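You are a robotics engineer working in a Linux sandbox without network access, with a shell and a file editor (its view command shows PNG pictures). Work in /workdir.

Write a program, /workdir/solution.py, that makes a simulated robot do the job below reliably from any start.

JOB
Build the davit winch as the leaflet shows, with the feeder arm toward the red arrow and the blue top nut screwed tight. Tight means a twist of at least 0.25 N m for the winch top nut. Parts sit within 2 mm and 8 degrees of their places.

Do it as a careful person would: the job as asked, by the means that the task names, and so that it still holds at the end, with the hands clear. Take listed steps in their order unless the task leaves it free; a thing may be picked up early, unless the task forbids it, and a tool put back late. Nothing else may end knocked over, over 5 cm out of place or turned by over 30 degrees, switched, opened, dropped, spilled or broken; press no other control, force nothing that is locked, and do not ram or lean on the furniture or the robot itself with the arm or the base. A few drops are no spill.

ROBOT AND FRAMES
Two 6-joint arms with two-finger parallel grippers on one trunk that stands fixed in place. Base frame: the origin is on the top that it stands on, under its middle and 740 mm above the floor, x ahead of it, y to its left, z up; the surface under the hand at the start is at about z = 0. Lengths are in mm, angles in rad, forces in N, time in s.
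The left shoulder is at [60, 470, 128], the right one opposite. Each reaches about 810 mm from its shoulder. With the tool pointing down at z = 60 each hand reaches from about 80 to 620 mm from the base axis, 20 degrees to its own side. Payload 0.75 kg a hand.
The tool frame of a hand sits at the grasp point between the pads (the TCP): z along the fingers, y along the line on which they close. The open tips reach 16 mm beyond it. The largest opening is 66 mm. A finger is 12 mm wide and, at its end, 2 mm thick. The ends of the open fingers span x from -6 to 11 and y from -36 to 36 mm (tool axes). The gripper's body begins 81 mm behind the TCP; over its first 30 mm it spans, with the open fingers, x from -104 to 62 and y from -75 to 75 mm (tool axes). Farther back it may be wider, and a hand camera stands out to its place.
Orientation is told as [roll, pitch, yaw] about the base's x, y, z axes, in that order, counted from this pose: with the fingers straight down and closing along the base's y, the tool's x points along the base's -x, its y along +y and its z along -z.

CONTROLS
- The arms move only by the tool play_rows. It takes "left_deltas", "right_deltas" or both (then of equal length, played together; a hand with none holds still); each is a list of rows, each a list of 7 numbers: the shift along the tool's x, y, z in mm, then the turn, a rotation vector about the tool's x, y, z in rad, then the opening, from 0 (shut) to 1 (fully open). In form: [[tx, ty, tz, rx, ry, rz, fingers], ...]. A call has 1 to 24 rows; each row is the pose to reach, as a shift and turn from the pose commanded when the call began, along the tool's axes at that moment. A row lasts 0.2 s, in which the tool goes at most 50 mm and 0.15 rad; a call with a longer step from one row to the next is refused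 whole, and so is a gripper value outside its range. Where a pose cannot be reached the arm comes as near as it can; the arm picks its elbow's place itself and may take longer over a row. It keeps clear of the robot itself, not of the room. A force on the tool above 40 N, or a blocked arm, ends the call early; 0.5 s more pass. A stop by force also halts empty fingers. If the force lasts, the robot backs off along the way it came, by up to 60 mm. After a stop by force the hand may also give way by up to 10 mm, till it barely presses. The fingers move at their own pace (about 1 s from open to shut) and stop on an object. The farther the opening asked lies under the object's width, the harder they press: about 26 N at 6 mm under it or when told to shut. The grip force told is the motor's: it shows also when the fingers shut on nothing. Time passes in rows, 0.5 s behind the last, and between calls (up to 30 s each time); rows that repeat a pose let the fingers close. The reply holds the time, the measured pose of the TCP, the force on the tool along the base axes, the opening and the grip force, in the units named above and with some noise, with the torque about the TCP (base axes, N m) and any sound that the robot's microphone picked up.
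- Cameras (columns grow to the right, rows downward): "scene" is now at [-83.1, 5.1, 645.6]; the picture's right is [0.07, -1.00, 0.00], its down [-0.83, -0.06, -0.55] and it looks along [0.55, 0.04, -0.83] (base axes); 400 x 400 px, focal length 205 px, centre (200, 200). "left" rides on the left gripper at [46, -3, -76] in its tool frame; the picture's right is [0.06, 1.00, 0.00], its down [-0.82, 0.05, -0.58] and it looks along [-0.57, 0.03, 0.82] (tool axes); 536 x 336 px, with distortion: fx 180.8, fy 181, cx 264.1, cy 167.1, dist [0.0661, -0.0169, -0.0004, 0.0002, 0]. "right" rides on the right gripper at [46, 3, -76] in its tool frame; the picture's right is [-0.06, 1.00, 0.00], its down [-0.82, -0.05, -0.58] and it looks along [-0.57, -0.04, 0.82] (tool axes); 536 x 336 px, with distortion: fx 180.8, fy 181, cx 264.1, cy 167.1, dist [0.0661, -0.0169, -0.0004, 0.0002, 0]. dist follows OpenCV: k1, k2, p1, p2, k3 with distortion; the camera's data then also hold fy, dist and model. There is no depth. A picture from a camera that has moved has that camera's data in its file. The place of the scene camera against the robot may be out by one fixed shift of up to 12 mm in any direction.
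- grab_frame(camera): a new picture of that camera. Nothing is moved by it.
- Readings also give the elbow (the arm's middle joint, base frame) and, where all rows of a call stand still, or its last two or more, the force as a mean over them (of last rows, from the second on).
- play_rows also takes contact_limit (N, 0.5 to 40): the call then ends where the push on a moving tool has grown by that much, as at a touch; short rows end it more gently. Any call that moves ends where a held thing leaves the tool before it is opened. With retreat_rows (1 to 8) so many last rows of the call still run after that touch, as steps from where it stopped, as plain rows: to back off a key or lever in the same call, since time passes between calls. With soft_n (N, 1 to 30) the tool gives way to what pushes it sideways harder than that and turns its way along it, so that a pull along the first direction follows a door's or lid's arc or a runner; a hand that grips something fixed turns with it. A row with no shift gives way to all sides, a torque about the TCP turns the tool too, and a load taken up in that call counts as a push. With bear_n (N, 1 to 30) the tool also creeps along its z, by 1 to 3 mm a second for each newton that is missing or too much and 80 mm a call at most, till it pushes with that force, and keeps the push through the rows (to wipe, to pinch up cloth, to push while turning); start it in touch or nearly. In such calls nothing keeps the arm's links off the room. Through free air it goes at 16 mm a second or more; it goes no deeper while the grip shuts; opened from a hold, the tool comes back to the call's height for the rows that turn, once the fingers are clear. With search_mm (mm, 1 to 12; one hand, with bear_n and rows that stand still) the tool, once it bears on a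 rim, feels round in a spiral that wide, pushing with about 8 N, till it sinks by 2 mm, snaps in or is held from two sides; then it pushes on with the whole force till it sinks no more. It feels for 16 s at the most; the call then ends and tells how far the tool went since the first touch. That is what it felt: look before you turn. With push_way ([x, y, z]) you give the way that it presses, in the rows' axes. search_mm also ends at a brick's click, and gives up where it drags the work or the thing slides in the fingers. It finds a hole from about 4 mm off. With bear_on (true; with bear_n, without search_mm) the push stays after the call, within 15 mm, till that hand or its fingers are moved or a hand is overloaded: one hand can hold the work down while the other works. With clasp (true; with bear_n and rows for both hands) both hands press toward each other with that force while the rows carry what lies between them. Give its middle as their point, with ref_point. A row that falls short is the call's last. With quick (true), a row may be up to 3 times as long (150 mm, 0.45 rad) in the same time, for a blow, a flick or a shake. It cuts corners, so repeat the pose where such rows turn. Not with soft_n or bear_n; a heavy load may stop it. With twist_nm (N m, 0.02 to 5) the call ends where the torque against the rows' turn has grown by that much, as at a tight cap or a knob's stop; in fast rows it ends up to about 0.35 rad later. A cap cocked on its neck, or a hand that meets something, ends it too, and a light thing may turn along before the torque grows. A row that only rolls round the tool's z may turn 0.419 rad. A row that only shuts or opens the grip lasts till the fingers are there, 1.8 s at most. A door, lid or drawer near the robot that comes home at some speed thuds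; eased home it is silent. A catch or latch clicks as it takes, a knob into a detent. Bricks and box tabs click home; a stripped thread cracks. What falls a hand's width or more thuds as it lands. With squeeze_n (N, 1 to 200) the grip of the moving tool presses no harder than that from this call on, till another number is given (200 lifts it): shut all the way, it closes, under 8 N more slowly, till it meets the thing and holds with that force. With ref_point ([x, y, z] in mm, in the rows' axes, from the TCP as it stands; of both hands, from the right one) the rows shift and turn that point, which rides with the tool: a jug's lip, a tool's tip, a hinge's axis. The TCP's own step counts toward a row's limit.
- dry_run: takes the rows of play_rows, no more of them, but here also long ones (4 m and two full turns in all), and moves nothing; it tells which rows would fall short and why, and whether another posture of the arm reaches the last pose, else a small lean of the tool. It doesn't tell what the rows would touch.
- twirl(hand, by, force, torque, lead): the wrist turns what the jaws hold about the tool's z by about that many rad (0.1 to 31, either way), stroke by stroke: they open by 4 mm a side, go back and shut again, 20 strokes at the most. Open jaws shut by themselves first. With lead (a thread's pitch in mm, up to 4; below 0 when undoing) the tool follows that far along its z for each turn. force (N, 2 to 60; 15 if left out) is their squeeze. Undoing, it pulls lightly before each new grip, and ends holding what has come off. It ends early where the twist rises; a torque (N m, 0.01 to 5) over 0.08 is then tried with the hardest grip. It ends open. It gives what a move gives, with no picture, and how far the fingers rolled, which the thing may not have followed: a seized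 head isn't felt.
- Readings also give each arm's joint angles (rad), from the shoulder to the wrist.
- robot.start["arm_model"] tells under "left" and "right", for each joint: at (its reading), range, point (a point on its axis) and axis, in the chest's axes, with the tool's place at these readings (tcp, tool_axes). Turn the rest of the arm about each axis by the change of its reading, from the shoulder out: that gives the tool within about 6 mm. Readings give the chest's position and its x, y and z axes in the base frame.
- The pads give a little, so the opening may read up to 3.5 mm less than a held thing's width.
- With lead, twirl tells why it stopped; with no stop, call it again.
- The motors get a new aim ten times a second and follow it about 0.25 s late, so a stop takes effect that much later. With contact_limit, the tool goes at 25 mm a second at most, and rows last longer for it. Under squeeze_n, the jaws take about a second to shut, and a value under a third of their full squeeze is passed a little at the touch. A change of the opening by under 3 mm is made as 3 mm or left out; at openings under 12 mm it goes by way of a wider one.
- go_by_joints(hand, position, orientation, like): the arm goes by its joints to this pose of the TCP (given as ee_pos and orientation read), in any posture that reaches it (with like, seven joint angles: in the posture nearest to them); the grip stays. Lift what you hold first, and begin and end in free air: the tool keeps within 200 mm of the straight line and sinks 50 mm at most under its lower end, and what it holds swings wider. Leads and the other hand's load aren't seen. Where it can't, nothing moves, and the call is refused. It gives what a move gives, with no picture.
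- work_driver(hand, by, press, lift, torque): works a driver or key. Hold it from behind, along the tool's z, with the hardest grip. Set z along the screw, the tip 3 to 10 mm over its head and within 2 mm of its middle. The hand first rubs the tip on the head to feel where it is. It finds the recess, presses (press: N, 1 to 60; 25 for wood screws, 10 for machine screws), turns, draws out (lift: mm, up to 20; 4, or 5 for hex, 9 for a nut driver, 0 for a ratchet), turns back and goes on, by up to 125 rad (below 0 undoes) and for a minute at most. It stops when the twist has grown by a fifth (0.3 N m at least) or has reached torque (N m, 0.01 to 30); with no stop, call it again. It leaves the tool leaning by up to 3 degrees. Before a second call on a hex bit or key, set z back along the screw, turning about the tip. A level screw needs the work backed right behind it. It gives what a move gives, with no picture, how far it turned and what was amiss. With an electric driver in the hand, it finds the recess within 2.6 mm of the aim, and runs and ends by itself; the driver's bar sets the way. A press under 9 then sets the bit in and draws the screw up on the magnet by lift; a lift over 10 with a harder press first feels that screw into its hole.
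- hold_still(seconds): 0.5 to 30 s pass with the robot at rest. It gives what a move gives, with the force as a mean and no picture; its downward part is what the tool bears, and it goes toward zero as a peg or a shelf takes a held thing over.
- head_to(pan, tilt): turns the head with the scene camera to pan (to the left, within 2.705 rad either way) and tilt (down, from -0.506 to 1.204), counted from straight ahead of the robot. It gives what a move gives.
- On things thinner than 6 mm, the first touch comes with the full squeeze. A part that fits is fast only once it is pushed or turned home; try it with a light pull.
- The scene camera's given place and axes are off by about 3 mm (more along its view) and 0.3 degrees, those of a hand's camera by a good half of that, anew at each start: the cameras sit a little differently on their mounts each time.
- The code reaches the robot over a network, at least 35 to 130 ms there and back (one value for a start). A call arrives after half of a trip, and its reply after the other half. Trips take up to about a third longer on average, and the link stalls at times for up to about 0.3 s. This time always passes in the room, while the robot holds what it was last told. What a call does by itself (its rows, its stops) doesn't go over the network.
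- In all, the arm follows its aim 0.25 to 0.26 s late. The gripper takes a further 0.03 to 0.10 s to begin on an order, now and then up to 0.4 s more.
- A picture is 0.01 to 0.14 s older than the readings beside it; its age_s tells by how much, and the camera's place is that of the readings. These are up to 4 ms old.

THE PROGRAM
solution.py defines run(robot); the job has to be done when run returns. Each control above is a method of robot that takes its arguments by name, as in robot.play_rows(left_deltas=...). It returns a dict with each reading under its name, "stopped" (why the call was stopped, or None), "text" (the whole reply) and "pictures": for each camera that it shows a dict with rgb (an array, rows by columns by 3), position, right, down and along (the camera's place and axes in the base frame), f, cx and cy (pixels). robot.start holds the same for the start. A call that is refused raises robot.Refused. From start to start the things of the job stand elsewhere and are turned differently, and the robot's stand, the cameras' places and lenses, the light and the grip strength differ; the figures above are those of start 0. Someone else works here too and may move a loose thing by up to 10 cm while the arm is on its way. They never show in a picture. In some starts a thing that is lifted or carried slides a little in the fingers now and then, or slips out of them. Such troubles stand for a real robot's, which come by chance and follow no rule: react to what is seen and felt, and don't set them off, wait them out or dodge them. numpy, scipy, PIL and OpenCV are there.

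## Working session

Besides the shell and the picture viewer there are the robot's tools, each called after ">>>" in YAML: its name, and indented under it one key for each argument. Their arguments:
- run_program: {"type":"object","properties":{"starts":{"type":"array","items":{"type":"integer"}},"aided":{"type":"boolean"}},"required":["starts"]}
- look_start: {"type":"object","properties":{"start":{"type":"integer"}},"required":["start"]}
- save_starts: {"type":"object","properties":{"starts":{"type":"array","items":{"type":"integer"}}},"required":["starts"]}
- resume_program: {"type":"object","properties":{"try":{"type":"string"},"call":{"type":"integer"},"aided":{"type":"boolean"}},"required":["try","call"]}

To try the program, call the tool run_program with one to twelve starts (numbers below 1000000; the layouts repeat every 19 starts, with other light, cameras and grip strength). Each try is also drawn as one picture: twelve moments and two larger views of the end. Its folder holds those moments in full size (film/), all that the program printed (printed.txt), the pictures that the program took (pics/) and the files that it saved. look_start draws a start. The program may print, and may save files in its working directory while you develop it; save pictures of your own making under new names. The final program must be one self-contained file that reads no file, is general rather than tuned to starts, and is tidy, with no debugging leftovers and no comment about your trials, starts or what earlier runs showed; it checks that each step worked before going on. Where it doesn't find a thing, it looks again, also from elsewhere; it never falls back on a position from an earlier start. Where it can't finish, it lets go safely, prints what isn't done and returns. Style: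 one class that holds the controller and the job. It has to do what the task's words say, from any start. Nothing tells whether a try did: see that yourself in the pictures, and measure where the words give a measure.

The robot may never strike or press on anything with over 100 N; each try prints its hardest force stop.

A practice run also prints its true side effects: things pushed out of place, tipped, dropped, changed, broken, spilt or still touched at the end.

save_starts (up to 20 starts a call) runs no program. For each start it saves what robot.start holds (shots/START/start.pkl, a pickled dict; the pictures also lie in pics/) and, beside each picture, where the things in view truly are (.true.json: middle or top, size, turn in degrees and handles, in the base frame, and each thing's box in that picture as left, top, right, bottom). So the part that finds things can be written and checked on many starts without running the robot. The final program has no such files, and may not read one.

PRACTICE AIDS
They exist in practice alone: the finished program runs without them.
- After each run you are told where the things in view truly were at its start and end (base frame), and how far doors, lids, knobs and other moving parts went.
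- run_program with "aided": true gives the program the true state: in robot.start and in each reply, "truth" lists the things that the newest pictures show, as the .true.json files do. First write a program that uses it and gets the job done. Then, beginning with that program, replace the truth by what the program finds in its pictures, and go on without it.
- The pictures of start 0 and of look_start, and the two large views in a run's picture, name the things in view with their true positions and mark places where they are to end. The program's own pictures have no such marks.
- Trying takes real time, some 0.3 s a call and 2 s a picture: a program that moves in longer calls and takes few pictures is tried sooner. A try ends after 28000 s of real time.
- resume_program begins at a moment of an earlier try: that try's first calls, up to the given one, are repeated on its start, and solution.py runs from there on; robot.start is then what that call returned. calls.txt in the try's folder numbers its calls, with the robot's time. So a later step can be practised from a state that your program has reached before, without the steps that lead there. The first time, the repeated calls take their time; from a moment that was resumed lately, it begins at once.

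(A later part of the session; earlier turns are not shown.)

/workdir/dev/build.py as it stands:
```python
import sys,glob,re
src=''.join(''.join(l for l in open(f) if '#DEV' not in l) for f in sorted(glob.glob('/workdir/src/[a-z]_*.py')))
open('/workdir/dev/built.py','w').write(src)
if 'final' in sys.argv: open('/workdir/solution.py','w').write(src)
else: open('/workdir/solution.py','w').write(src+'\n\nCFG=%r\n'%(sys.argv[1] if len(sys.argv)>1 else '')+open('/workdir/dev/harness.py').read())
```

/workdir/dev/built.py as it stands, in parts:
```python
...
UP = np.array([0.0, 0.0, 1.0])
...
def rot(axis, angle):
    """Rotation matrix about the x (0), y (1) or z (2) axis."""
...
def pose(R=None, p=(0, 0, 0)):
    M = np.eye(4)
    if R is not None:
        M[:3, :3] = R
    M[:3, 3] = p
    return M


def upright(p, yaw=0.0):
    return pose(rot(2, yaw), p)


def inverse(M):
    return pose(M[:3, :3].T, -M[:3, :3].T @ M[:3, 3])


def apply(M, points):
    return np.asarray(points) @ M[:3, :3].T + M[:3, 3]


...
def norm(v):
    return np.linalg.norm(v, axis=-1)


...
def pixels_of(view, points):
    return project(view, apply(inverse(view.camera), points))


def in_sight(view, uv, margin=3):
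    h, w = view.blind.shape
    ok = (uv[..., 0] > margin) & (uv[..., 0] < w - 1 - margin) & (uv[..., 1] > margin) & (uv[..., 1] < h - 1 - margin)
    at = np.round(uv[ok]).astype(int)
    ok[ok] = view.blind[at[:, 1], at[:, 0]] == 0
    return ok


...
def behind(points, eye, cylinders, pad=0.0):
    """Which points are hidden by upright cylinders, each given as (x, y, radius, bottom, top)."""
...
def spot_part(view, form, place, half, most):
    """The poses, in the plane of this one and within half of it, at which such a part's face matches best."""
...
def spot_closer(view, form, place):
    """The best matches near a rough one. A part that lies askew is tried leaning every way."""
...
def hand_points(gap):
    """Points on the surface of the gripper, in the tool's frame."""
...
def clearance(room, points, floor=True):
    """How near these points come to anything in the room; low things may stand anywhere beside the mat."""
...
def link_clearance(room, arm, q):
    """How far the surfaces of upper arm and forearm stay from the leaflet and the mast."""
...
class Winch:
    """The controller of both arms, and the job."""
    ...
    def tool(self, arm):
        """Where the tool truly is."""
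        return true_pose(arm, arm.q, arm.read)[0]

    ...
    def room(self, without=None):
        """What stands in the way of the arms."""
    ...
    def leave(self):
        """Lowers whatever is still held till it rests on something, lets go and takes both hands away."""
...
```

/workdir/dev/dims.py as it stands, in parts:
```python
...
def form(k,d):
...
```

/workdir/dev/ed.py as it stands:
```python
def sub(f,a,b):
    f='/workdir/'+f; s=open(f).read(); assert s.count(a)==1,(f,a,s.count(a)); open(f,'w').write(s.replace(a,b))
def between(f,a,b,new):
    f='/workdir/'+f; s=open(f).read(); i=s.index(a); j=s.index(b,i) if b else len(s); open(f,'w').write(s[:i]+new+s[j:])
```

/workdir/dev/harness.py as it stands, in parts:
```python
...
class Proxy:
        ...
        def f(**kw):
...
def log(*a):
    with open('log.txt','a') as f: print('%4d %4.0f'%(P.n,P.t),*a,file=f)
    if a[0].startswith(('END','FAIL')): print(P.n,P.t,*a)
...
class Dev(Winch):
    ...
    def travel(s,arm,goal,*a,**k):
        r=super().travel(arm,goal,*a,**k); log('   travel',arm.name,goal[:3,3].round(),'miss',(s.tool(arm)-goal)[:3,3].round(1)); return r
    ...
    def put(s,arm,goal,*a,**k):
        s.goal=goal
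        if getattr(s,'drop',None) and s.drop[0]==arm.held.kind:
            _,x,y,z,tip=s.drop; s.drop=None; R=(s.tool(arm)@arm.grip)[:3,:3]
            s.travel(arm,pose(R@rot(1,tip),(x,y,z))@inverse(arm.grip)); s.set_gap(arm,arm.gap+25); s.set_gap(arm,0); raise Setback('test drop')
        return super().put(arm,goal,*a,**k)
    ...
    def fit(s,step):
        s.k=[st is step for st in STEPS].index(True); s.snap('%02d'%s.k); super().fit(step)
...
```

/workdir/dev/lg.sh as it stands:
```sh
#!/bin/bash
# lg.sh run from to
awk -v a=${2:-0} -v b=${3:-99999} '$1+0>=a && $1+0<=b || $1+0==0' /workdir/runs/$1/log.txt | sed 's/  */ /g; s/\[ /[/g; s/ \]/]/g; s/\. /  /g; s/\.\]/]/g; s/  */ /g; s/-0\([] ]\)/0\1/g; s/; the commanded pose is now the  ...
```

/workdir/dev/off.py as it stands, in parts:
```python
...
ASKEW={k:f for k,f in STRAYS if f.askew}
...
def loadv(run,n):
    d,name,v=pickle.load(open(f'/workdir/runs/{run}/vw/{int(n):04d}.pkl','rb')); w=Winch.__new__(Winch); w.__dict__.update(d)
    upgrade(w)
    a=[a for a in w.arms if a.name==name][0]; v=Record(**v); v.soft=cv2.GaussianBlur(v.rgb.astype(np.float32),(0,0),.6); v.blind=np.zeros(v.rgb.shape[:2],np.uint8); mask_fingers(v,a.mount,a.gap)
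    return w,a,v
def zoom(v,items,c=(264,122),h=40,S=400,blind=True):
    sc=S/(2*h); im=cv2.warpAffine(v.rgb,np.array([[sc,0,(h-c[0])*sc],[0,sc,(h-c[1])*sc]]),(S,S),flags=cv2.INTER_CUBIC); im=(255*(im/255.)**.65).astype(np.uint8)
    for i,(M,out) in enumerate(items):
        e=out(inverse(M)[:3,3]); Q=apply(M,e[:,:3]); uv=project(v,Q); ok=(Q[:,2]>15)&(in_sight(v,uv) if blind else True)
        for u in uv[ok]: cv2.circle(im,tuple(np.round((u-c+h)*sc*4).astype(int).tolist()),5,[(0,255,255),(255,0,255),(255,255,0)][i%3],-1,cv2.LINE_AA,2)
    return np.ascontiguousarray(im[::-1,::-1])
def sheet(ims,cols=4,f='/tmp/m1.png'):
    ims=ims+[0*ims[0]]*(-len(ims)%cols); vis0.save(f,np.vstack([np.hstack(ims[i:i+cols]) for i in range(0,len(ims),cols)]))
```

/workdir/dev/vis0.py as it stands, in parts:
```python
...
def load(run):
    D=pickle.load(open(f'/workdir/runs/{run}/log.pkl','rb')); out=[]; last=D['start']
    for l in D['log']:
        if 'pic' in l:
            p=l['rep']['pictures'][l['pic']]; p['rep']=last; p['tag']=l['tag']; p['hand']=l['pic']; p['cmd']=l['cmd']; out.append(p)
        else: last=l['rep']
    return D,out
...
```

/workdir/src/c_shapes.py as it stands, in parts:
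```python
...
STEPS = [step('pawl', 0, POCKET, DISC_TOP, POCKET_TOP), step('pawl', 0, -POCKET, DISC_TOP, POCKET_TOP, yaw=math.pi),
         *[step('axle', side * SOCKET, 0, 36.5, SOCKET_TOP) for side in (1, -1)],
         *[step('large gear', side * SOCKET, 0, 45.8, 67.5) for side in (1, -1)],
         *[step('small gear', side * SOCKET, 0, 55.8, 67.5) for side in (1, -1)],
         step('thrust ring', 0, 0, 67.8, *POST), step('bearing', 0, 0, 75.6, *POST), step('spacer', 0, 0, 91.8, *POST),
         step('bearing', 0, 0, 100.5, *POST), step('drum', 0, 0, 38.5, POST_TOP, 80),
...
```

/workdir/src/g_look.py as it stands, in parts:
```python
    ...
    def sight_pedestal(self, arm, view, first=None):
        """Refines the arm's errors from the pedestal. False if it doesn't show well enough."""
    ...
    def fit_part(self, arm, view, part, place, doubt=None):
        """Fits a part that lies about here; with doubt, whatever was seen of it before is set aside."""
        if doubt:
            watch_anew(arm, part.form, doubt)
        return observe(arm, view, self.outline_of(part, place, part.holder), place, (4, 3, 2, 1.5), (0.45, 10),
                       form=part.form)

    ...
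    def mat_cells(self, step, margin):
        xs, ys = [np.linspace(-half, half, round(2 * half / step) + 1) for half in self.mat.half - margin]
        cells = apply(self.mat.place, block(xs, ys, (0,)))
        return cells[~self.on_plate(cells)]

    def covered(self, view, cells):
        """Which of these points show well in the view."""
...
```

```bash
cd /workdir; dev/lg.sh 031_start110 | grep -v -E "watch|lower|regain" | cut -c1-175
```

```text
 545 0 SETBACK black jaw None
 545 0 SNAP r0545
 546 803 gap 10.0 -> 9.9 0.0
 547 805 straight z 228.4 miss [0.6 0.2 0.6] [0.1 -0.2 -0.1] F [-9.8, 10.2, -7.2]
 550 810 travel left [474 190 167] miss [-0.3 -0.9 1.2]
 551 810 left ped 0.81/44 odd 1.0 d [0.2 -0.3 0.5]
 551 810 found ASKEW [14 0.4] black jaw [488.9 86.7 17.9] -0.0 1.34
 551 810 RECOVERED False
 551 810 SNAP 13
 551 810 PLAN black jaw left cost 0.8 link 26 tilt 28.0 yaw -30.0 -55.1 from [489 87] to [365 83 118] 1.7s
 552 815 travel left [492 88 89] miss [-0.9 1.1 -0.3]
 553 815 part 0.76/145 odd 0.4 at [488.2 87] -0.0 z 18.1 lean [14.4 -0.1] moved [-0.7 0.3] arm [-0.1 0 0] | ped none 1.00
 554 817 straight z 57.2 miss [0.1 0.9 0.4] [0 0 0.2] F [3.4, -2.1, 4.9]
 554 817 nudge z 45.4 miss [0.1 0.9 0.4] [0 0 0.2]
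 555 817 part 0.74/133 odd 1.2 at [488.2 87.3] -0.0 z 18.3 lean [14.6 -0.3] moved [0 0.3] arm [-0.1 -0.1 0.1] | ped none 1.00
 556 819 nudge z 33.4 miss [-0.1 -0.6 0.3] [-0.1 0.2 0]
 557 819 part 0.71/122 odd 1.0 at [488.1 87.3] -0.0 z 18.3 lean [14.7 -0.3] moved [-0.1 0] arm [0 0 0.1] | ped none 1.00
 558 820 nudge z 29.5 miss [-1.4 -0.6 -0.3] [0.1 0.7 -0.4]
 559 820 part 0.64/107 odd 1.3 at [488 87.2] -0.0 z 18.4 lean [14.8 -0.3] moved [0 0] arm [0 0 0] | ped none 1.00
 560 823 gap 0 -> 46.5 32.5
 561 825 straight z 55.8 miss [0.7 -0.7 -0.3] [-0.2 -0.1 -0.2] F [-0.5, 0.8, -6.7]
 563 828 travel left [363 85 208] miss [-1 0.9 -4.1]
 586 847 gap 54.0 -> 53.7 0.1
 587 849 straight z 165.8 miss [-0.6 0.1 -1] [0.1 0.2 -0.2] F [-0.4, -0.5, -7.0]
 588 849 SEEN black jaw 0.58/50 [0 0.4 1.4] ped 0.71/44 odd 0.6 d [-0.2 -0.2 0]
 588 849 SNAP 14
 588 849 PLAN grey jaw left cost 3.3 link 18 tilt 36.0 yaw -30.0 -65.1 from [628 189] to [365 83 131] 0.8s
 589 853 travel left [624 191 80] miss [-0.6 1.4 -0.5]
 590 853 part 0.72/99 odd 1.9 at [627.2 189.4] 0.0 moved [-0.6 0.5] arm [0.3 -0.2 1.3] | ped none 0.00
 591 855 straight z 48.0 miss [0.5 0.5 -1.9] [0.1 0.1 -0.3] F [2.8, -1.9, 3.8]
 591 855 nudge z 37.0 miss [0.4 0.5 -1.9] [0.1 0.1 -0.3]
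 592 855 part 0.59/96 odd 0.6 at [627.5 189.2] 0.0 moved [0.3 -0.2] arm [0.1 -0.1 0.4] | ped none 0.00
 593 857 nudge z 24.9 miss [-0.7 0.5 0] [0.1 0.1 -0.5]
 594 857 part 0.61/92 odd 0.8 at [627.4 189.2] 0.0 moved [-0.2 0] arm [0 0.1 0.1] | ped none 0.00
 595 858 nudge z 20.9 miss [-1.2 0.7 0.6] [0 0.2 -0.4]
 596 858 part 0.58/85 odd 0.8 at [627.5 189.6] 0.0 moved [0.2 0.4] arm [-0.1 0 -0.1] | ped none 0.00
 597 861 gap 0 -> 45.3 33.1
 598 863 straight z 48.2 miss [-1.5 -1.9 -0.4] [0 0 0] F [-0.2, -0.3, -7.3]
 600 866 travel left [422 182 86] miss [0.5 -0.4 -1.9]
 601 868 gap 70.3 -> 66.0 0.1
 602 870 gap 0 -> 0.0 25.6
 602 870 SETBACK grey jaw test drop
 602 870 SNAP r0602
 603 871 gap 10.0 -> 9.9 0.0
 604 873 straight z 115.2 miss [-0.7 0.1 0.7] [-0.3 -0.2 -0.1] F [-0.7, -0.2, -7.7]
 607 880 travel left [494 197 167] miss [0 0 0.8]
 608 880 left ped 0.76/67 odd 0.4 d [-0.1 -0.2 0.1]
 608 880 found ASKEW [9.7 9] grey jaw [428.5 181.1 17.6] 0.2 1.38
 608 880 RECOVERED False
 608 880 PLAN grey jaw left cost 0.6 link 68 tilt 10.0 yaw -29.8 -55.1 from [428 181] to [365 83 131] 2.7s
 609 887 travel left [433 184 87] miss [1 1.3 0.6]
 610 887 part 0.85/141 odd 1.6 at [426.6 181] 0.3 z 17.7 lean [9.1 9.7] moved [-1.9 -0.1] arm [0 0 0.1] | ped 0.96/47 odd 0.7 d [0.4 -0.1 0.3]
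 611 889 straight z 55.4 miss [0.3 1.6 1.1] [0.3 0.2 0] F [2.1, -2.2, 4.2]
 611 889 nudge z 43.9 miss [0.3 1.7 1.1] [0.3 0.2 0]
 612 889 part 0.70/116 odd 3.1 at [426.2 181.3] 0.3 z 17.8 lean [9.2 9.8] moved [-0.3 0.3] arm [0 0.1 0.2] | ped 1.00/40 odd 0.3 d [0.1 0 0]
 613 890 nudge z 31.9 miss [-0.5 0.3 0.9] [-0.1 0.2 0.1]
 614 890 part 0.60/95 odd 1.1 at [425.9 181.5] 0.3 z 17.8 lean [9.4 9.7] moved [-0.3 0.2] arm [0 0 0] | ped 0.94/32 odd 0.6 d [-0.2 0 -0.2]
 615 892 nudge z 27.9 miss [-2 -0.1 -0.6] [-0.1 0.4 -0.4]
 616 892 part 0.61/95 odd 4.5 at [425.7 181.6] 0.3 z 17.9 lean [9.3 9.8] moved [-0.2 0] arm [0.1 0.1 0.2] | ped none 0.93
 617 895 gap 0 -> 45.3 32.9
 618 896 straight z 53.5 miss [-0.5 1.3 0.1] [0.2 -0.1 -0.1] F [0.3, -0.4, -7.5]
 620 900 travel left [364 84 209] miss [-0.8 -2.5 -0.7]
 643 919 gap 52.8 -> 52.5 0.0
 644 921 straight z 180.1 miss [0.1 0.3 1.1] [-0.1 -0.2 -0.1] F [1.4, 0.5, -6.7]
 645 921 SEEN grey jaw 0.75/96 [0.6 -0.6 -0.8] ped 0.78/64 odd 1.0 d [0.1 -0.4 0.3]
 645 921 SNAP 15
 645 921 PLAN feeder arm left cost 4.0 link 22 tilt 10.0 yaw 16.9 14.9 from [588 299] to [365 83 144] 0.2s
 646 925 travel left [589 299 103] miss [0 1 0]
 647 925 part 0.64/83 odd 1.2 at [587.4 299.2] 45.9 moved [-1 0.6] arm [0 -0.1 0.4] | ped none 0.00
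 648 927 straight z 71.2 miss [-0.2 0.3 0.5] [-0.2 0 -0.1] F [3.6, -2.6, 4.6]
 648 927 nudge z 59.4 miss [-0.2 0.2 0.5] [-0.2 0 -0.1]
 649 927 part 0.69/93 odd 1.4 at [587.5 299.2] 45.9 moved [0 0] arm [0.3 -0.1 0.7] | ped none 0.00
 650 929 nudge z 49.3 miss [-1.4 0.4 0.6] [-0.2 -0.2 -0.3]
 651 929 part 0.67/94 odd 1.2 at [587.7 299.4] 45.9 moved [0.2 0.1] arm [0.1 -0.1 0.4] | ped none 0.00
 652 931 nudge z 45.3 miss [-1.9 0.5 -0.7] [0 0.5 0.1]
 653 931 part 0.76/106 odd 1.7 at [587.9 299.5] 45.8 moved [0.2 0.2] arm [0 -0.1 0.4] | ped none 0.00
 654 933 nudge z 55.3 miss [-0.2 0.5 -0.3] [0.5 0.6 -0.1]
 655 933 part 0.67/90 odd 1.1 at [588 299.6] 45.7 moved [0.1 0.1] arm [0 0 0.2] | ped none 0.00
 656 934 nudge z 49.3 miss [1.1 -0.1 0.9] [0.4 0.9 0.4]
 657 934 part 0.70/94 odd 1.2 at [588 299.8] 45.7 moved [0 0.1] arm [0.1 -0.1 0.3] | ped none 0.00
 658 936 nudge z 45.3 miss [0.6 0 1] [0.4 0.7 0.3]
 659 936 part 0.71/97 odd 0.8 at [588.1 299.8] 45.8 moved [0 0] arm [0 0.1 0.1] | ped none 0.00
 660 938 gap 0 -> 37.2 32.8
 661 940 straight z 95.8 miss [0.5 -0.3 -1.3] [0.2 0.3 0] F [0.1, 0.4, -7.6]
 663 942 travel left [518 263 104] miss [-1.5 1.2 -3.3]
 664 944 gap 62.2 -> 62.4 0.1
 665 946 gap 0 -> 0.0 25.9
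 665 946 SETBACK feeder arm test drop
 665 946 SNAP r0665
 666 948 gap 10.0 -> 9.9 0.1
 667 949 straight z 130.1 miss [0 0.5 -0.3] [-0.1 -0.3 0.1] F [0.7, -0.3, -6.7]
 670 955 travel left [469 334 167] miss [-0.1 0.4 -0.1]
 671 955 left ped 0.92/59 odd 1.3 d [0.3 -0.5 0.6]
 671 955 found ASKEW [-12.8 -17.9] feeder arm [494.9 257.1 18.8] 58.1 1.40
 671 955 RECOVERED False
 671 955 PLAN feeder arm left cost 4.1 link 65 tilt 20.0 yaw -91.9 -105.1 from [495 257] to [365 83 144] 0.3s
 672 980 travel left [490 252 83] miss [0.3 1 -0.4]
 673 980 part 0.75/88 odd 1.0 at [496 256.5] 57.9 z 19.2 lean [-11.8 -18] moved [1.1 -0.6] arm [0 0.1 0.1] | ped 0.93/42 odd 0.3 d [0.1 -0.1 0.1]
 674 983 straight z 51.8 miss [-0.4 -0.4 -1.3] [-0.1 -0.2 -0.1] F [1.7, -2.0, 4.7]
 674 983 nudge z 40.5 miss [-0.4 -0.4 -1.3] [-0.1 -0.2 -0.1]
 675 983 part 0.71/83 odd 2.1 at [495.8 256.7] 57.6 z 19.1 lean [-12.1 -17.8] moved [-0.2 0.3] arm [0.1 0 0.1] | ped 0.88/42 odd 0.6 d [0.2 0 0]
 676 984 nudge z 30.3 miss [-0.8 1.3 0.5] [0.7 0.7 0.1]
 677 984 part 0.74/86 odd 3.0 at [495.8 256.9] 57.6 z 19.3 lean [-11.9 -17.7] moved [-0.1 0.2] arm [0 0.1 0.1] | ped 0.92/48 odd 0.6 d [0.1 0 -0.1]
 678 986 nudge z 26.5 miss [-1.3 0.6 -0.3] [0.4 0.2 0.1]
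 679 986 part 0.69/81 odd 3.3 at [495.8 257] 57.6 z 19.2 lean [-12 -17.7] moved [0 0.1] arm [0 0.1 0.1] | ped 0.90/47 odd 0.8 d [0.1 0 -0.1]
 680 989 gap 0 -> 37.2 33.1
 681 990 straight z 51.6 miss [-0.6 -0.3 -2] [-0.1 0.2 0] F [0.3, -0.9, -8.8]
 683 994 travel left [366 86 205] miss [0 1.6 -2.1]
 700 1008 gap 44.7 -> 44.1 0.2
 701 1010 straight z 190.8 miss [0.1 -0.5 1.2] [-0.3 -0.2 0.1] F [0.0, 0.0, -6.2]
 702 1010 SEEN feeder arm 0.68/55 [-0.1 -0.1 1.1] ped 0.79/50 odd 1.3 d [-0.6 -0.2 0.5]
 702 1010 SNAP 16
 702 1010 PLAN spindle left cost 3.5 link 70 tilt 20.0 yaw -70.0 -55.1 from [189 39] to [365 83 76] 2.3s
 703 1015 travel left [189 40 163] miss [-0.2 -0.6 -1]
 704 1015 part 0.77/122 odd 1.0 at [189.2 38.9] 0.0 moved [-0.1 0.1] arm [0 0 -0.2] | ped 0.87/47 odd 0.9 d [-0.2 0.3 -0.4]
 705 1017 straight z 131.4 miss [-0.6 -0.1 0.5] [-0.2 0.2 -0.1] F [-0.1, -1.1, 4.5]
 705 1017 nudge z 119.6 miss [-0.7 -0.2 0.5] [-0.2 0.2 -0.1]
 706 1017 part 0.73/122 odd 0.7 at [189.2 39] 0.0 moved [0 0.1] arm [0 0 -0.1] | ped 0.85/46 odd 1.2 d [-0.1 0.3 -0.6]
 707 1019 nudge z 106.1 miss [-0.7 0.8 0] [0 0.3 0.1]
 708 1019 part 0.79/133 odd 0.8 at [189.2 39.1] 0.0 moved [0 0] arm [0 0 -0.1] | ped 0.89/47 odd 0.8 d [0.1 0 -0.3]
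 709 1021 nudge z 102.1 miss [-1.1 0.1 -0.3] [0 0.2 -0.2]
 710 1021 part 0.79/133 odd 0.7 at [189.2 39.1] 0.0 moved [0 0.1] arm [0 0 -0.1] | ped 0.94/47 odd 0.5 d [0.1 -0.1 -0.1]
 711 1023 gap 0 -> 20.7 33.2
 712 1026 straight z 231.6 miss [0.2 -0.4 -0.4] [-0.1 0.1 0.1] F [0.0, 1.8, -7.6]
 714 1028 travel left [364 84 290] miss [-0.7 -0.6 -0.7]
 735 1046 gap 28.2 -> 28.5 0.0
 736 1048 straight z 206.0 miss [-1.2 0.2 1.1] [-0.1 0.2 0] F [0.5, -0.1, -6.4]
 737 1048 SEEN spindle 0.62/30 [0.1 0 0.7] ped none 1.00
 737 1048 SNAP 17
 737 1048 PLAN top nut left cost 13.3 link 6 tilt 44.0 yaw -19.8 -109.8 from [688 249] to [255 -93 9] 5.6s
 738 1057 travel left [683 251 80] miss [1.7 0.8 0]
 739 1057 part 1.00/73 odd 0.3 at [686.6 249.7] 14.7 moved [-1.7 0.7] arm [0 0 0] | ped none 0.00
 740 1059 straight z 47.9 miss [0 1.9 0.7] [-0.1 0 0.2] F [3.9, -1.6, 4.8]
 740 1059 nudge z 37.6 miss [0 1.9 0.7] [-0.1 0 0.2]
 741 1059 part 0.97/71 odd 0.5 at [686.5 249.7] 14.7 moved [0 0] arm [0 0 0] | ped none 0.00
 742 1060 nudge z 22.6 miss [-0.8 -0.4 1.1] [-0.1 0.1 -0.2]
 743 1060 part 0.95/69 odd 0.4 at [686.6 249.6] 14.6 moved [0.1 0] arm [0 0 0] | ped none 0.00
 744 1062 nudge z 18.6 miss [-2.4 0 0.1] [-0.1 0.1 -0.1]
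 745 1062 part 0.88/64 odd 0.3 at [686.6 249.6] 14.6 moved [0 0] arm [0 0 0] | ped none 0.00
 746 1064 gap 0 -> 38.7 32.5
 747 1066 straight z 42.7 miss [0 -0.2 1.4] [-0.1 -0.1 0.1] F [0.7, 0.0, -7.3]
 749 1070  {} |  15 (left hand): the force on the tool passed its limit at 50 N (the readings are from after the stop) | 
 750 1071 SETBACK top nut a move was cut short (None)
 750 1071 SNAP r0750
 751 1075 travel left [679 252 53] miss [0.1 0.5 0.1]
 758 1081 gap 52.7 -> 52.5 0.1
 759 1082 straight z 52.9 miss [0.4 0.1 -0.3] [-0.1 -0.1 0] F [-0.8, 1.1, -6.5]
 759 1082 RECOVERED False
 759 1082 PLAN top nut left cost 12.8 link 7 tilt 44.0 yaw -19.5 -109.5 from [687 250] to [255 -93 9] 5.9s
 760 1089 travel left [681 252 80] miss [-0.6 -0.4 -0.3]
 761 1089 part 1.00/73 odd 0.3 at [687.6 249.5] 14.1 moved [1.1 -0.2] arm [0.1 0.1 0.1] | ped none 0.00
 762 1091 straight z 47.9 miss [-0.7 -2.1 0.7] [-0.1 -0.1 -0.2] F [3.0, -1.6, 4.2]
 762 1091 nudge z 37.6 miss [-0.7 -2.1 0.7] [-0.1 -0.1 -0.2]
 763 1091 part 1.00/73 odd 0.5 at [687.8 249.4] 14.0 moved [0.1 -0.1] arm [0 0 -0.1] | ped none 0.00
 764 1093 nudge z 22.6 miss [-1 0.4 0] [0.3 0.2 0.4]
 765 1093 part 0.97/71 odd 0.6 at [687.6 249.3] 14.1 moved [-0.1 -0.1] arm [0 0.1 -0.1] | ped none 0.00
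 766 1094 nudge z 18.6 miss [-2.2 1 -2.4] [0.2 0.4 0.4]
 767 1094 part 0.86/63 odd 0.6 at [687.7 249.3] 14.0 moved [0 0] arm [0.1 0 0.1] | ped none 0.00
 768 1097 nudge z 28.6 miss [-1.3 1.3 -1.1] [-0.1 -0.2 0.6]
 769 1097 part 0.97/71 odd 0.5 at [687.7 249.3] 14.0 moved [0.1 0] arm [0 -0.1 0.1] | ped none 0.00
 770 1098 nudge z 22.6 miss [-1.2 0.4 1.8] [-0.5 -1.8 0.1]
 771 1098 part 0.92/67 odd 0.6 at [687.6 249.2] 14.0 moved [-0.1 -0.1] arm [0 0.1 -0.1] | ped none 0.00
 772 1100 nudge z 18.6 miss [-0.7 -0.4 -1.3] [-0.1 -0.1 0]
 773 1100 part 0.85/62 odd 0.5 at [687.6 249.2] 14.1 moved [0 -0.1] arm [0 0.1 -0.1] | ped none 0.00
 774 1102 gap 0 -> 38.7 33.0
 775 1104 straight z 42.8 miss [-0.2 0.3 0.9] [0.1 -0.2 0.1] F [3.7, -0.5, -7.8]
 777 1110 travel left [257 -88 53] miss [-2.9 1.6 -1.5]
 784 1116 gap 52.7 -> 52.8 0.1
 785 1118 straight z 53.3 miss [0.3 -1.2 0.7] [0 0.2 -0.1] F [-0.3, 0.5, -7.5]
 785 1118 PLAN top nut left cost 0.3 link 25 tilt 28.0 yaw -79.5 -49.2 from [255 -93] to [365 83 159] 1.2s
 786 1122 travel left [254 -91 81] miss [1.3 -0.6 3.7]
 787 1122 part 1.00/73 odd 0.7 at [255.7 -95] -75.5 moved [0.9 -1.6] arm [-0.1 0 -0.3] | ped none 0.00
 788 1124 straight z 48.6 miss [-0.4 0.2 -1.7] [0.3 -0.1 0.2] F [0.4, -0.1, 4.1]
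 788 1124 nudge z 37.0 miss [-0.4 0.2 -1.7] [0.3 -0.1 0.2]
 789 1124 part 0.99/72 odd 0.9 at [255.6 -94.8] -75.4 moved [-0.1 0.2] arm [0 0.2 -0.5] | ped none 0.00
 790 1126 nudge z 22.0 miss [-0.3 0.7 -0.2] [0.2 -0.2 0]
 791 1126 part 0.96/70 odd 0.6 at [255.5 -94.7] -75.4 moved [0 0.1] arm [0 0 -0.2] | ped none 0.00
 792 1127 nudge z 18.0 miss [-0.2 1.2 -1.3] [0.5 0 0.1]
 793 1127 part 0.99/72 odd 0.6 at [255.5 -94.5] -75.4 moved [0 0.1] arm [0 0 -0.1] | ped none 0.00
 794 1129 gap 0 -> 38.7 33.1
 795 1131 straight z 42.5 miss [0.9 -0.5 0.5] [-0.1 0 0] F [0.4, -3.3, -6.2]
 797 1134 travel left [363 85 216] miss [-0.6 -2.9 -2.8]
 810 1146 gap 45.3 -> 44.7 0.1
 811 1147 straight z 202.4 miss [-0.3 -0.4 -0.2] [-0.1 0.3 0] F [0.7, -0.2, -6.9]
 812 1147 SEEN top nut 0.63/46 [0.1 0.4 -0.2] ped none 1.00
 813 1151 travel left [390 480 300] miss [-1 0.1 0.2]
 813 1151 END wall 1575
```

```bash
cd /workdir/dev; cat > a4.py <<'E'
from off import *
n,d=pickle.load(open('/workdir/runs/031_start110/st/r0750.pkl','rb')); w=Winch.__new__(Winch); w.__dict__.update(d)
a=w.arms[0]; print('stopped at',w.tool(a)[:3,3],'clear',clearance(w.room(a.held),apply(w.tool(a),hand_points(a.gap))),'link',link_clearance(w.room(),a,a.q))
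w0,a0,v=loadv('031_start110',748); R=(w0.tool(a0)@a0.grip)[:3,:3]
G=pose(R,apply(w.pedestal,(76,-68,60)))@inverse(a0.grip); print('goal',G[:3,3],'clear',clearance(w0.room(a0.held),apply(G,hand_points(a.gap))))
E
python3 a4.py
```

```text
stopped at [464.49  86.73 126.75] clear -7.049652851052631 link 76.95572063947124
goal [459.68  91.12  79.82] clear -19.30859150248824
```

```bash
cd /workdir/dev; python3 - <<'E'
from ed import *
sub('dev/harness.py',"            s.travel(arm,pose(R@rot(1,tip),(x,y,z))@inverse(arm.grip));","            while clearance(s.room(arm.held),apply(pose(R@rot(1,tip),(x,y,z))@inverse(arm.grip),hand_points(66)))<6: z+=5\n            log('DROP from',z); s.travel(arm,pose(R@rot(1,tip),(x,y,z))@inverse(arm.grip));")
E
cat > c3.py <<'E'
for k,(kind,x,y,z) in ((4,('large gear',-72,-66,45)),(5,('large gear',-94,-30,45)),(6,('small gear',-70,-68,45)),(7,(None,0,0,0)),(8,('thrust ring',-102,0,50)),(9,('bearing',-95,-40,50)),(10,('spacer',-70,-66,50)),(11,(None,0,0,0)),(12,('drum',135,30,40))):
    w.drop=(kind,*apply(w.pedestal,(x,y,z)),0.0)
    try: w.fit(STEPS[k])
    except Setback as e: log('FAIL',k,e); break
w.leave()
E
grep "SNAP 04" ../runs/030_start109/log.txt; python3 build.py "draw=0,resume='030_start109/st/04.pkl',code='c3.py',calls=1300"
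```

```text
 169  283 SNAP 04
```

>>> resume_program:
  try: "030_start109"
  call: 169

```text
start 109: the program ran to its end; ended at 1311 s after 628 calls; force stops 0; side effects: none; picture: runs/032_start109/film.png
truly, at the start (base frame, mm): gear axle middle [339.0, -120.0, 25.0], turned 45.0 degrees; large winch gear middle [297.0, -163.0, 14.0], turned 45.0 degrees; small winch gear middle [251.0, -209.0, 14.0], turned 45.0 degrees; gear axle middle [297.0, -78.0, 25.0], turned 45.0 degrees; large winch gear middle [255.0, -120.0, 14.0], turned 45.0 degrees; small winch gear middle [209.0, -166.0, 14.0], turned 45.0 degrees; thrust ring middle [233.0, -28.0, 13.0], turned 45.0 degrees; roller bearing middle [177.0, -85.0, 17.0], turned 45.0 degrees; bearing spacer middle [124.0, -138.0, 14.0], turned 45.0 degrees; roller bearing middle [124.0, -32.0, 17.0], turned 45.0 degrees; winch drum middle [453.0, 240.0, 49.0], turned 45.0 degrees; black tailing jaw middle [544.0, 106.0, 16.0], turned 45.0 degrees; grey tailing jaw middle [619.0, 180.0, 16.0], turned 45.0 degrees; line feeder arm middle [590.0, 300.0, 30.0], turned 45.0 degrees; winch spindle middle [182.0, 30.0, 58.0], turned 45.0 degrees; winch top nut middle [679.0, 240.0, 16.0], turned 45.0 degrees
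truly, at the end (base frame, mm): roller bearing middle [357.0, 75.0, 109.0], turned -30.0 degrees; winch drum middle [357.0, 75.0, 78.0], turned 20.0 degrees; black tailing jaw middle [545.0, 106.0, 16.0], turned 45.0 degrees; grey tailing jaw middle [619.0, 180.0, 16.0], turned 45.0 degrees; line feeder arm middle [590.0, 300.0, 30.0], turned 45.0 degrees; winch spindle middle [182.0, 30.0, 58.0], turned 45.0 degrees; winch top nut middle [679.0, 240.0, 16.0], turned 45.0 degrees; winch leaflet middle [211.0, 289.0, 133.0], turned 40.0 degrees
large gear: test drop
large gear: test drop
small gear: test drop
thrust ring: test drop
bearing: test drop
spacer: test drop
drum: test drop
797 1310.7 END wall 3627
```

```bash
cd /workdir; dev/lg.sh 032_start109 | grep -E "PLAN|found|SETBACK|DROP|SEEN|FAIL|RETRY|TRACE|lean|force" | cut -c1-150
```

```text
 169 0 PLAN large gear left cost 1.5 link 22 tilt 36.0 yaw -93.0 -138.2 from [260 -124] to [389 96 46] 7.5s
 181 309 DROP from 120.0
 184 316 SETBACK large gear test drop
 238 465 found ASKEW [-0.2 0.4] large gear [356.7 -31.1 20.3] 18.3 1.02
 238 465 PLAN large gear left cost 4.2 link 42 tilt 28.0 yaw -30.0 -115.7 from [357 -31] to [389 96 46] 7.2s
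 240 475 part 0.97/78 odd 0.1 at [356.2 -31.9] 18.2 z 20.3 lean [0 0.2] moved [-0.5 -0.8] arm [0 0 0] | ped 0.79/56 odd 1.9 d [-1.2 -0.7 -0.1]
 242 477 part 1.00/80 odd 0.7 at [356.1 -31.8] 18.3 z 20.3 lean [-0.1 0.2] moved [-0.1 0.1] arm [0 0 0.1] | ped 0.74/39 odd 1.2 d [-0.4 0 -0.5]
 244 479 part 1.00/80 odd 1.1 at [356.1 -31.7] 18.4 z 20.3 lean [-0.2 0] moved [0.1 0.1] arm [-0.1 -0.3 0.2] | ped none 0.69
 246 481 part 0.95/76 odd 1.1 at [356.2 -31.7] 18.3 z 20.3 lean [-0.3 0.1] moved [0 0] arm [-0.1 -0.1 0] | ped none 0.75
 267 504 SEEN large gear 0.74/48 [-0.4 -0.3 0.1] ped 0.91/136 odd 1.2 d [0 -0.1 -0.4]
 267 504 PLAN large gear right cost 0.7 link 311 tilt 28.0 yaw 154.3 64.3 from [303 -167] to [338 45 46] 1.9s
 280 526 DROP from 45.0
 283 533 SETBACK large gear test drop
 289 542 found ASKEW [-14.5 -19.1] large gear [315.7 -16 15.7] 1.7 1.21
 289 542 PLAN large gear right cost 2.1 link 251 tilt 28.0 yaw 155.9 64.3 from [316 -16] to [338 45 46] 1.6s
 291 553 part 1.00/80 odd 2.0 at [317.1 -16] -2.7 z 18.5 lean [-23.9 -24.2] moved [1.4 0] arm [0 0 0] | ped 0.87/97 odd 0.8 d [0 -0.1 -0.5]
 293 556 part 0.99/79 odd 0.7 at [317.2 -16.2] -2.9 z 18.6 lean [-24 -24.3] moved [0.1 -0.3] arm [0 0 0] | ped 0.75/76 odd 1.1 d [0 -0.1 -0.7]
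 295 558 part 1.00/80 odd 0.9 at [317.4 -16.4] -2.8 z 18.6 lean [-24 -24.3] moved [0.1 -0.2] arm [0 0 0] | ped 0.68/58 odd 1.1 d [0.1 0 -0.4]
 297 560 part 0.96/77 odd 0.7 at [317.4 -16.5] -2.9 z 18.6 lean [-24.1 -24.2] moved [0.1 0] arm [0 0 0] | ped 0.63/54 odd 0.8 d [0 -0.1 -0.2]
 299 561 part 0.99/79 odd 1.1 at [317.5 -16.5] -2.8 z 18.6 lean [-24.1 -24.3] moved [0 -0.1] arm [0 0 0] | ped 0.59/50 odd 0.7 d [-0.1 0.1 -0.1]
 301 562 part 0.99/79 odd 1.1 at [317.5 -16.6] -2.9 z 18.6 lean [-24.1 -24.3] moved [0 0] arm [0 0 0] | ped 0.61/52 odd 0.7 d [0 0.1 -0.1]
 322 585 SEEN large gear 0.74/49 [-0.5 0 0.6] ped 0.88/111 odd 0.6 d [0.1 -0.2 0]
 322 585 PLAN small gear left cost 7.3 link 16 tilt 44.0 yaw -66.1 -131.2 from [214 -170] to [389 96 56] 2.7s
 336 608 DROP from 115.0
 339 615 SETBACK small gear test drop
 387 741 PLAN small gear right cost 8.7 link 247 tilt 10.0 yaw 65.1 65.1 from [257 -212] to [237 -88 9] 3.8s
 407 768 PLAN small gear left cost 3.7 link 29 tilt 20.0 yaw -65.8 -98.4 from [237 -88] to [389 96 56] 1.1s
 435 803 SEEN small gear 0.89/48 [0.5 -0.3 1] ped 0.87/138 odd 0.8 d [0.1 0 -0.3]
 439 810 found ASKEW [-1 -0.7] small gear [363.1 -28.4 20.4] 1.1 1.16
 439 810 PLAN small gear right cost 7.0 link 215 tilt 20.0 yaw 54.0 65.2 from [363 -28] to [338 45 56] 25.7s
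 442 824 part 0.85/51 odd 0.4 at [362.5 -28.9] 1.2 z 20.4 lean [0 1.2] moved [-0.6 -0.5] arm [0 0 0] | ped 0.97/107 odd 0.5 d [-0.2 0 0.1]
 444 826 part 0.95/57 odd 0.4 at [362.6 -28.8] 1.3 z 20.4 lean [0.3 0.8] moved [0.1 0.1] arm [0 0 0] | ped 0.90/73 odd 0.7 d [-0.2 0.1 -0.2]
 446 828 part 0.88/53 odd 0.5 at [362.6 -28.7] 1.3 z 20.3 lean [0.4 0.5] moved [0 0.1] arm [0 0 0] | ped 0.92/65 odd 0.4 d [0 0 -0.1]
 448 829 part 0.95/57 odd 0.6 at [362.7 -28.7] 1.3 z 20.4 lean [0.4 0.7] moved [0 0] arm [0 0 0] | ped 0.90/63 odd 0.6 d [0 -0.1 0]
 467 848 SEEN small gear 0.83/45 [-0.3 0 -0.8] ped 0.88/100 odd 0.4 d [0.1 -0.1 0.1]
 467 848 PLAN thrust ring left cost 0.9 link 23 tilt 20.0 yaw -150.0 -85.0 from [239 -32] to [363 71 68] 4.0s
 480 873 DROP from 95.0
 483 880 SETBACK thrust ring test drop
 489 890 found ASKEW [-12.5 -10.5] thrust ring [287.2 -2.2 15.7] -1.4 1.65
 489 890 PLAN thrust ring left cost 0.6 link 38 tilt 20.0 yaw -131.4 -85.0 from [287 -2] to [363 71 68] 4.5s
 491 900 part 0.92/102 odd 0.4 at [286.9 -1.9] -1.3 z 16.1 lean [-12.3 -12.3] moved [-0.4 0.4] arm [0 0 0] | ped 1.00/33 odd 1.1 d [-0.2 -0.6 0.3]
 493 901 part 0.88/98 odd 0.4 at [286.9 -2] -1.4 z 16.1 lean [-12.6 -11.9] moved [0 -0.1] arm [0 0 0] | ped 1.00/35 odd 1.0 d [-0.3 -0.3 0.2]
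 495 903 part 0.88/98 odd 0.7 at [286.8 -2] -1.3 z 16.0 lean [-12.2 -12] moved [-0.1 0] arm [0 0 0] | ped 1.00/33 odd 0.6 d [0.2 -0.2 0.1]
 497 905 part 0.87/97 odd 0.3 at [286.8 -2] -1.3 z 16.0 lean [-12.3 -11.9] moved [0 0] arm [0 0 0] | ped 0.97/32 odd 1.3 d [-0.2 0 -0.3]
 532 938 SEEN thrust ring 0.80/66 [0.3 0.2 0.2] ped 0.83/114 odd 0.7 d [-0.3 -0.1 -0.1]
 532 938 PLAN bearing left cost 1.9 link 39 tilt 20.0 yaw -80.0 -55.0 from [182 -89] to [363 71 76] 6.6s
 543 957 DROP from 50.0
 546 964 SETBACK bearing test drop
 552 972 found ASKEW [-18.9 -15.9] bearing [322 -24.3 17.4] -3.4 1.29
 552 972 PLAN bearing left cost 1.9 link 29 tilt 20.0 yaw -83.4 -55.0 from [322 -24] to [363 71 76] 6.5s
 554 983 part 0.74/81 odd 1.0 at [322.7 -24.4] -4.1 z 17.9 lean [-21.2 -15.8] moved [0.7 -0.1] arm [0 0 0] | ped 0.85/39 odd 0.8 d [0.3 0 0.5]
 556 985 part 0.65/70 odd 1.3 at [322.5 -24.3] -3.9 z 17.8 lean [-20.4 -15.8] moved [-0.2 0.1] arm [0 0 0] | ped 0.91/40 odd 0.8 d [-0.2 -0.4 0.3]
 558 987 part 0.61/66 odd 1.5 at [322.4 -24.3] -3.9 z 17.7 lean [-20.4 -15.7] moved [-0.1 0] arm [0 0 0] | ped 0.88/36 odd 0.7 d [-0.3 0 0]
 560 988 part 0.61/65 odd 1.6 at [322.2 -24.3] -3.9 z 17.7 lean [-20.3 -15.6] moved [-0.1 0] arm [0 0 0] | ped 0.90/36 odd 0.4 d [0 0.1 0]
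 595 1021 SEEN bearing 0.75/41 [0 -0.1 -1.5] ped 0.85/112 odd 0.3 d [0 0.1 -0.1]
 595 1021 PLAN spacer left cost 3.9 link 22 tilt 28.0 yaw -100.0 -55.0 from [129 -142] to [363 71 92] 2.5s
 606 1036 DROP from 105.0
 609 1044 SETBACK spacer test drop
 615 1052 found ASKEW [-1.4 0.5] spacer [363 -23.7 20.7] 0.0 1.42
 615 1052 PLAN spacer left cost 7.6 link 20 tilt 20.0 yaw -10.0 -55.0 from [363 -24] to [363 71 92] 4.3s
 617 1061 part 0.86/83 odd 0.1 at [363.1 -23.7] -0.0 z 20.4 lean [-0.7 0.3] moved [0.1 -0.1] arm [0 0 0] | ped 0.83/35 odd 1.2 d [-0.7 -0.1 -0.5]
 619 1063 part 0.80/78 odd 0.8 at [363.2 -23.7] 0.0 z 20.5 lean [-1 0.1] moved [0.1 0.1] arm [-0.2 -0.1 -0.2] | ped none 0.85
 621 1065 part 0.79/77 odd 0.6 at [363.1 -23.6] 0.0 z 20.6 lean [-1.2 0.1] moved [-0.1 0] arm [-0.1 0 -0.1] | ped none 0.79
 623 1066 part 0.78/76 odd 1.1 at [363 -23.6] 0.0 z 20.7 lean [-1.4 0.1] moved [-0.1 0] arm [-0.1 -0.1 0] | ped none 0.79
 625 1068 part 0.77/75 odd 1.2 at [362.9 -23.6] 0.0 z 20.7 lean [-1.4 0.3] moved [-0.1 0] arm [-0.1 0 -0.1] | ped none 0.87
 656 1096 SEEN spacer 0.67/34 [-0.2 0.1 -0.1] ped 0.84/109 odd 0.9 d [0.1 0.3 -0.1]
 656 1096 PLAN bearing left cost 2.6 link 22 tilt 0.0 yaw 20.0 -55.0 from [130 -35] to [363 71 100] 2.9s
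 695 1139 SEEN bearing 0.79/41 [0.3 0.1 -0.5] ped 0.78/106 odd 1.1 d [0.2 0.3 -0.3]
 695 1139 PLAN drum left cost 0.0 link 76 tilt 10.0 yaw -30.0 -55.0 from [459 237] to [363 71 38] 2.2s
 706 1154 DROP from 40.0
 709 1160 SETBACK drum test drop
 752 1258 found ASKEW [5.2 5.3] drum [434.7 181.9 16.7] -0.2 1.09
 752 1258 PLAN drum left cost 0.0 link 80 tilt 10.0 yaw -30.2 -55.0 from [435 182] to [363 71 38] 2.1s
 755 1269 part 0.64/90 odd 0.8 at [436.3 182.7] -0.1 z 16.4 lean [4.2 6] moved [1.5 0.8] arm [0 0 0] | ped 0.86/51 odd 1.3 d [-0.5 0.4 -0.5]
 757 1270 part 0.63/88 odd 0.6 at [436 183.4] -0.2 z 16.2 lean [4.4 5.6] moved [-0.3 0.7] arm [0 0 0] | ped 0.85/40 odd 0.5 d [-0.2 0 0]
 759 1272 part 0.72/99 odd 0.5 at [436 183.7] -0.2 z 16.1 lean [4.4 5.3] moved [0 0.3] arm [0 0 0] | ped 0.87/34 odd 1.3 d [-0.4 0.2 -0.4]
 761 1274 part 0.71/96 odd 0.5 at [435.8 183.6] -0.2 z 16.2 lean [4.5 5.3] moved [-0.2 -0.1] arm [0 0 0] | ped none 0.89
 796 1306 SEEN drum 0.78/62 [0.2 -0.1 0.2] ped 0.77/65 odd 0.6 d [0.2 0.1 -0.1]
```

```bash
cd /workdir/dev; cat > a5.py <<'E'
from off import *
import os
run,kind,x,y,n0,n1=sys.argv[1:7]; at=np.array([float(x),float(y),20]); ims=[]; form=ASKEW[kind]
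for n in range(int(n0),int(n1)+1):
    if not os.path.exists(f'/workdir/runs/{run}/vw/{n:04d}.pkl'): continue
    w,a,v=loadv(run,n); v.camera=w.tool(a)@a.mount; w.sight_pedestal(a,v)
    uv=pixels_of(v,at[None]); d=norm(v.camera[:3,3]-at)
    if not in_sight(v,uv)[0] or d>330: continue
    cells=w.mat_cells(25,20); cells=cells[w.covered(v,cells)]
    if not len(cells): continue
    centre=(cells.min(0) + cells.max(0))[:2] / 2
    wide=spot_part(v, form, upright([*centre, form.rests]), norm(cells[:, :2] - centre).max() + 25, 12)
    rank=[(i,round(h.match,2)) for i,h in enumerate(wide) if norm(h.place[:2,3]-at[:2])<15]
    o=[]
    for h0 in spot_part(v,form,upright([*at[:2],15]),15,1):
        for h in spot_closer(v,form,h0.place):
            p=Record(kind=kind,form=form,place=h.place,holder=[]); f=w.fit_part(a,v,p,h.place,2.5)
            old=form.colour; form.colour=np.array([[-9]*3,[9]*3]); m2=spot_part(v,form,h.place,3,1); form.colour=old
            o.append('m %.2f (%.2f) s %s'%(h.match,m2[0].match if m2 else 0,'%.2f/%d'%(f.support,f.count) if f else None))
    print(n,'d %.0f'%d,'hid',behind(at[None]+form.face[0]*UP,v.camera[:3,3],w.room().cylinders[1:],-3)[0],rank,o)
    ims.append(zoom(v,[],c=uv[0],h=max(25,form.radius*1.3),S=250))
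sheet(ims,6)
E
python3 a5.py 032_start109 'large gear' 356 -32 188 238; cp /tmp/m1.png /tmp/m2.png; python3 a5.py 032_start109 'small gear' 362.6 -28.7 343 387;  cp /tmp/m1.png /tmp/m3.png; python3 a5.py 032_start109 'drum' 436 184 713 752; python3 -c "
import cv2,numpy as np
cv2.imwrite('/tmp/m1.png',np.vstack([cv2.imread('/tmp/m%d.png'%i) for i in (2,3,1)]))"
```

```text
190 d 246 hid False [(0, np.float64(0.35))] ['m 0.33 (0.33) s 0.66/53', 'm 0.33 (0.33) s 0.70/56']
192 d 205 hid False [(1, np.float64(0.35))] ['m 0.36 (0.36) s 0.80/41', 'm 0.34 (0.34) s 0.85/44']
196 d 328 hid False [] ['m 0.40 (0.40) s 0.92/61', 'm 0.34 (0.34) s 0.90/60']
198 d 317 hid False [(0, np.float64(0.25))] ['m 0.26 (0.26) s 0.69/46', 'm 0.25 (0.25) s 0.72/48']
204 d 310 hid False [] []
209 d 317 hid False [(0, np.float64(0.31))] ['m 0.33 (0.33) s 0.85/47', 'm 0.27 (0.27) s 0.85/47']
345 d 248 hid False [(0, np.float64(0.35))] ['m 0.36 (0.36) s 0.75/45', 'm 0.35 (0.35) s 0.70/42']
347 d 204 hid False [(1, np.float64(0.33))] ['m 0.34 (0.34) s 0.57/30', 'm 0.33 (0.33) s 0.57/30']
357 d 313 hid False [] []
715 d 231 hid False [(0, np.float64(0.6))] ['m 0.60 (0.60) s None', 'm 0.60 (0.60) s None']
717 d 263 hid False [] []
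723 d 265 hid False [(0, np.float64(0.52))] ['m 0.60 (0.60) s 0.64/93', 'm 0.59 (0.59) s 0.47/68']
729 d 296 hid False [(0, np.float64(0.39))] ['m 0.42 (0.42) s None', 'm 0.39 (0.39) s 0.49/65']
731 d 325 hid False [] []
733 d 231 hid False [(0, np.float64(0.52))] ['m 0.52 (0.52) s None', 'm 0.51 (0.51) s 0.63/72']
```

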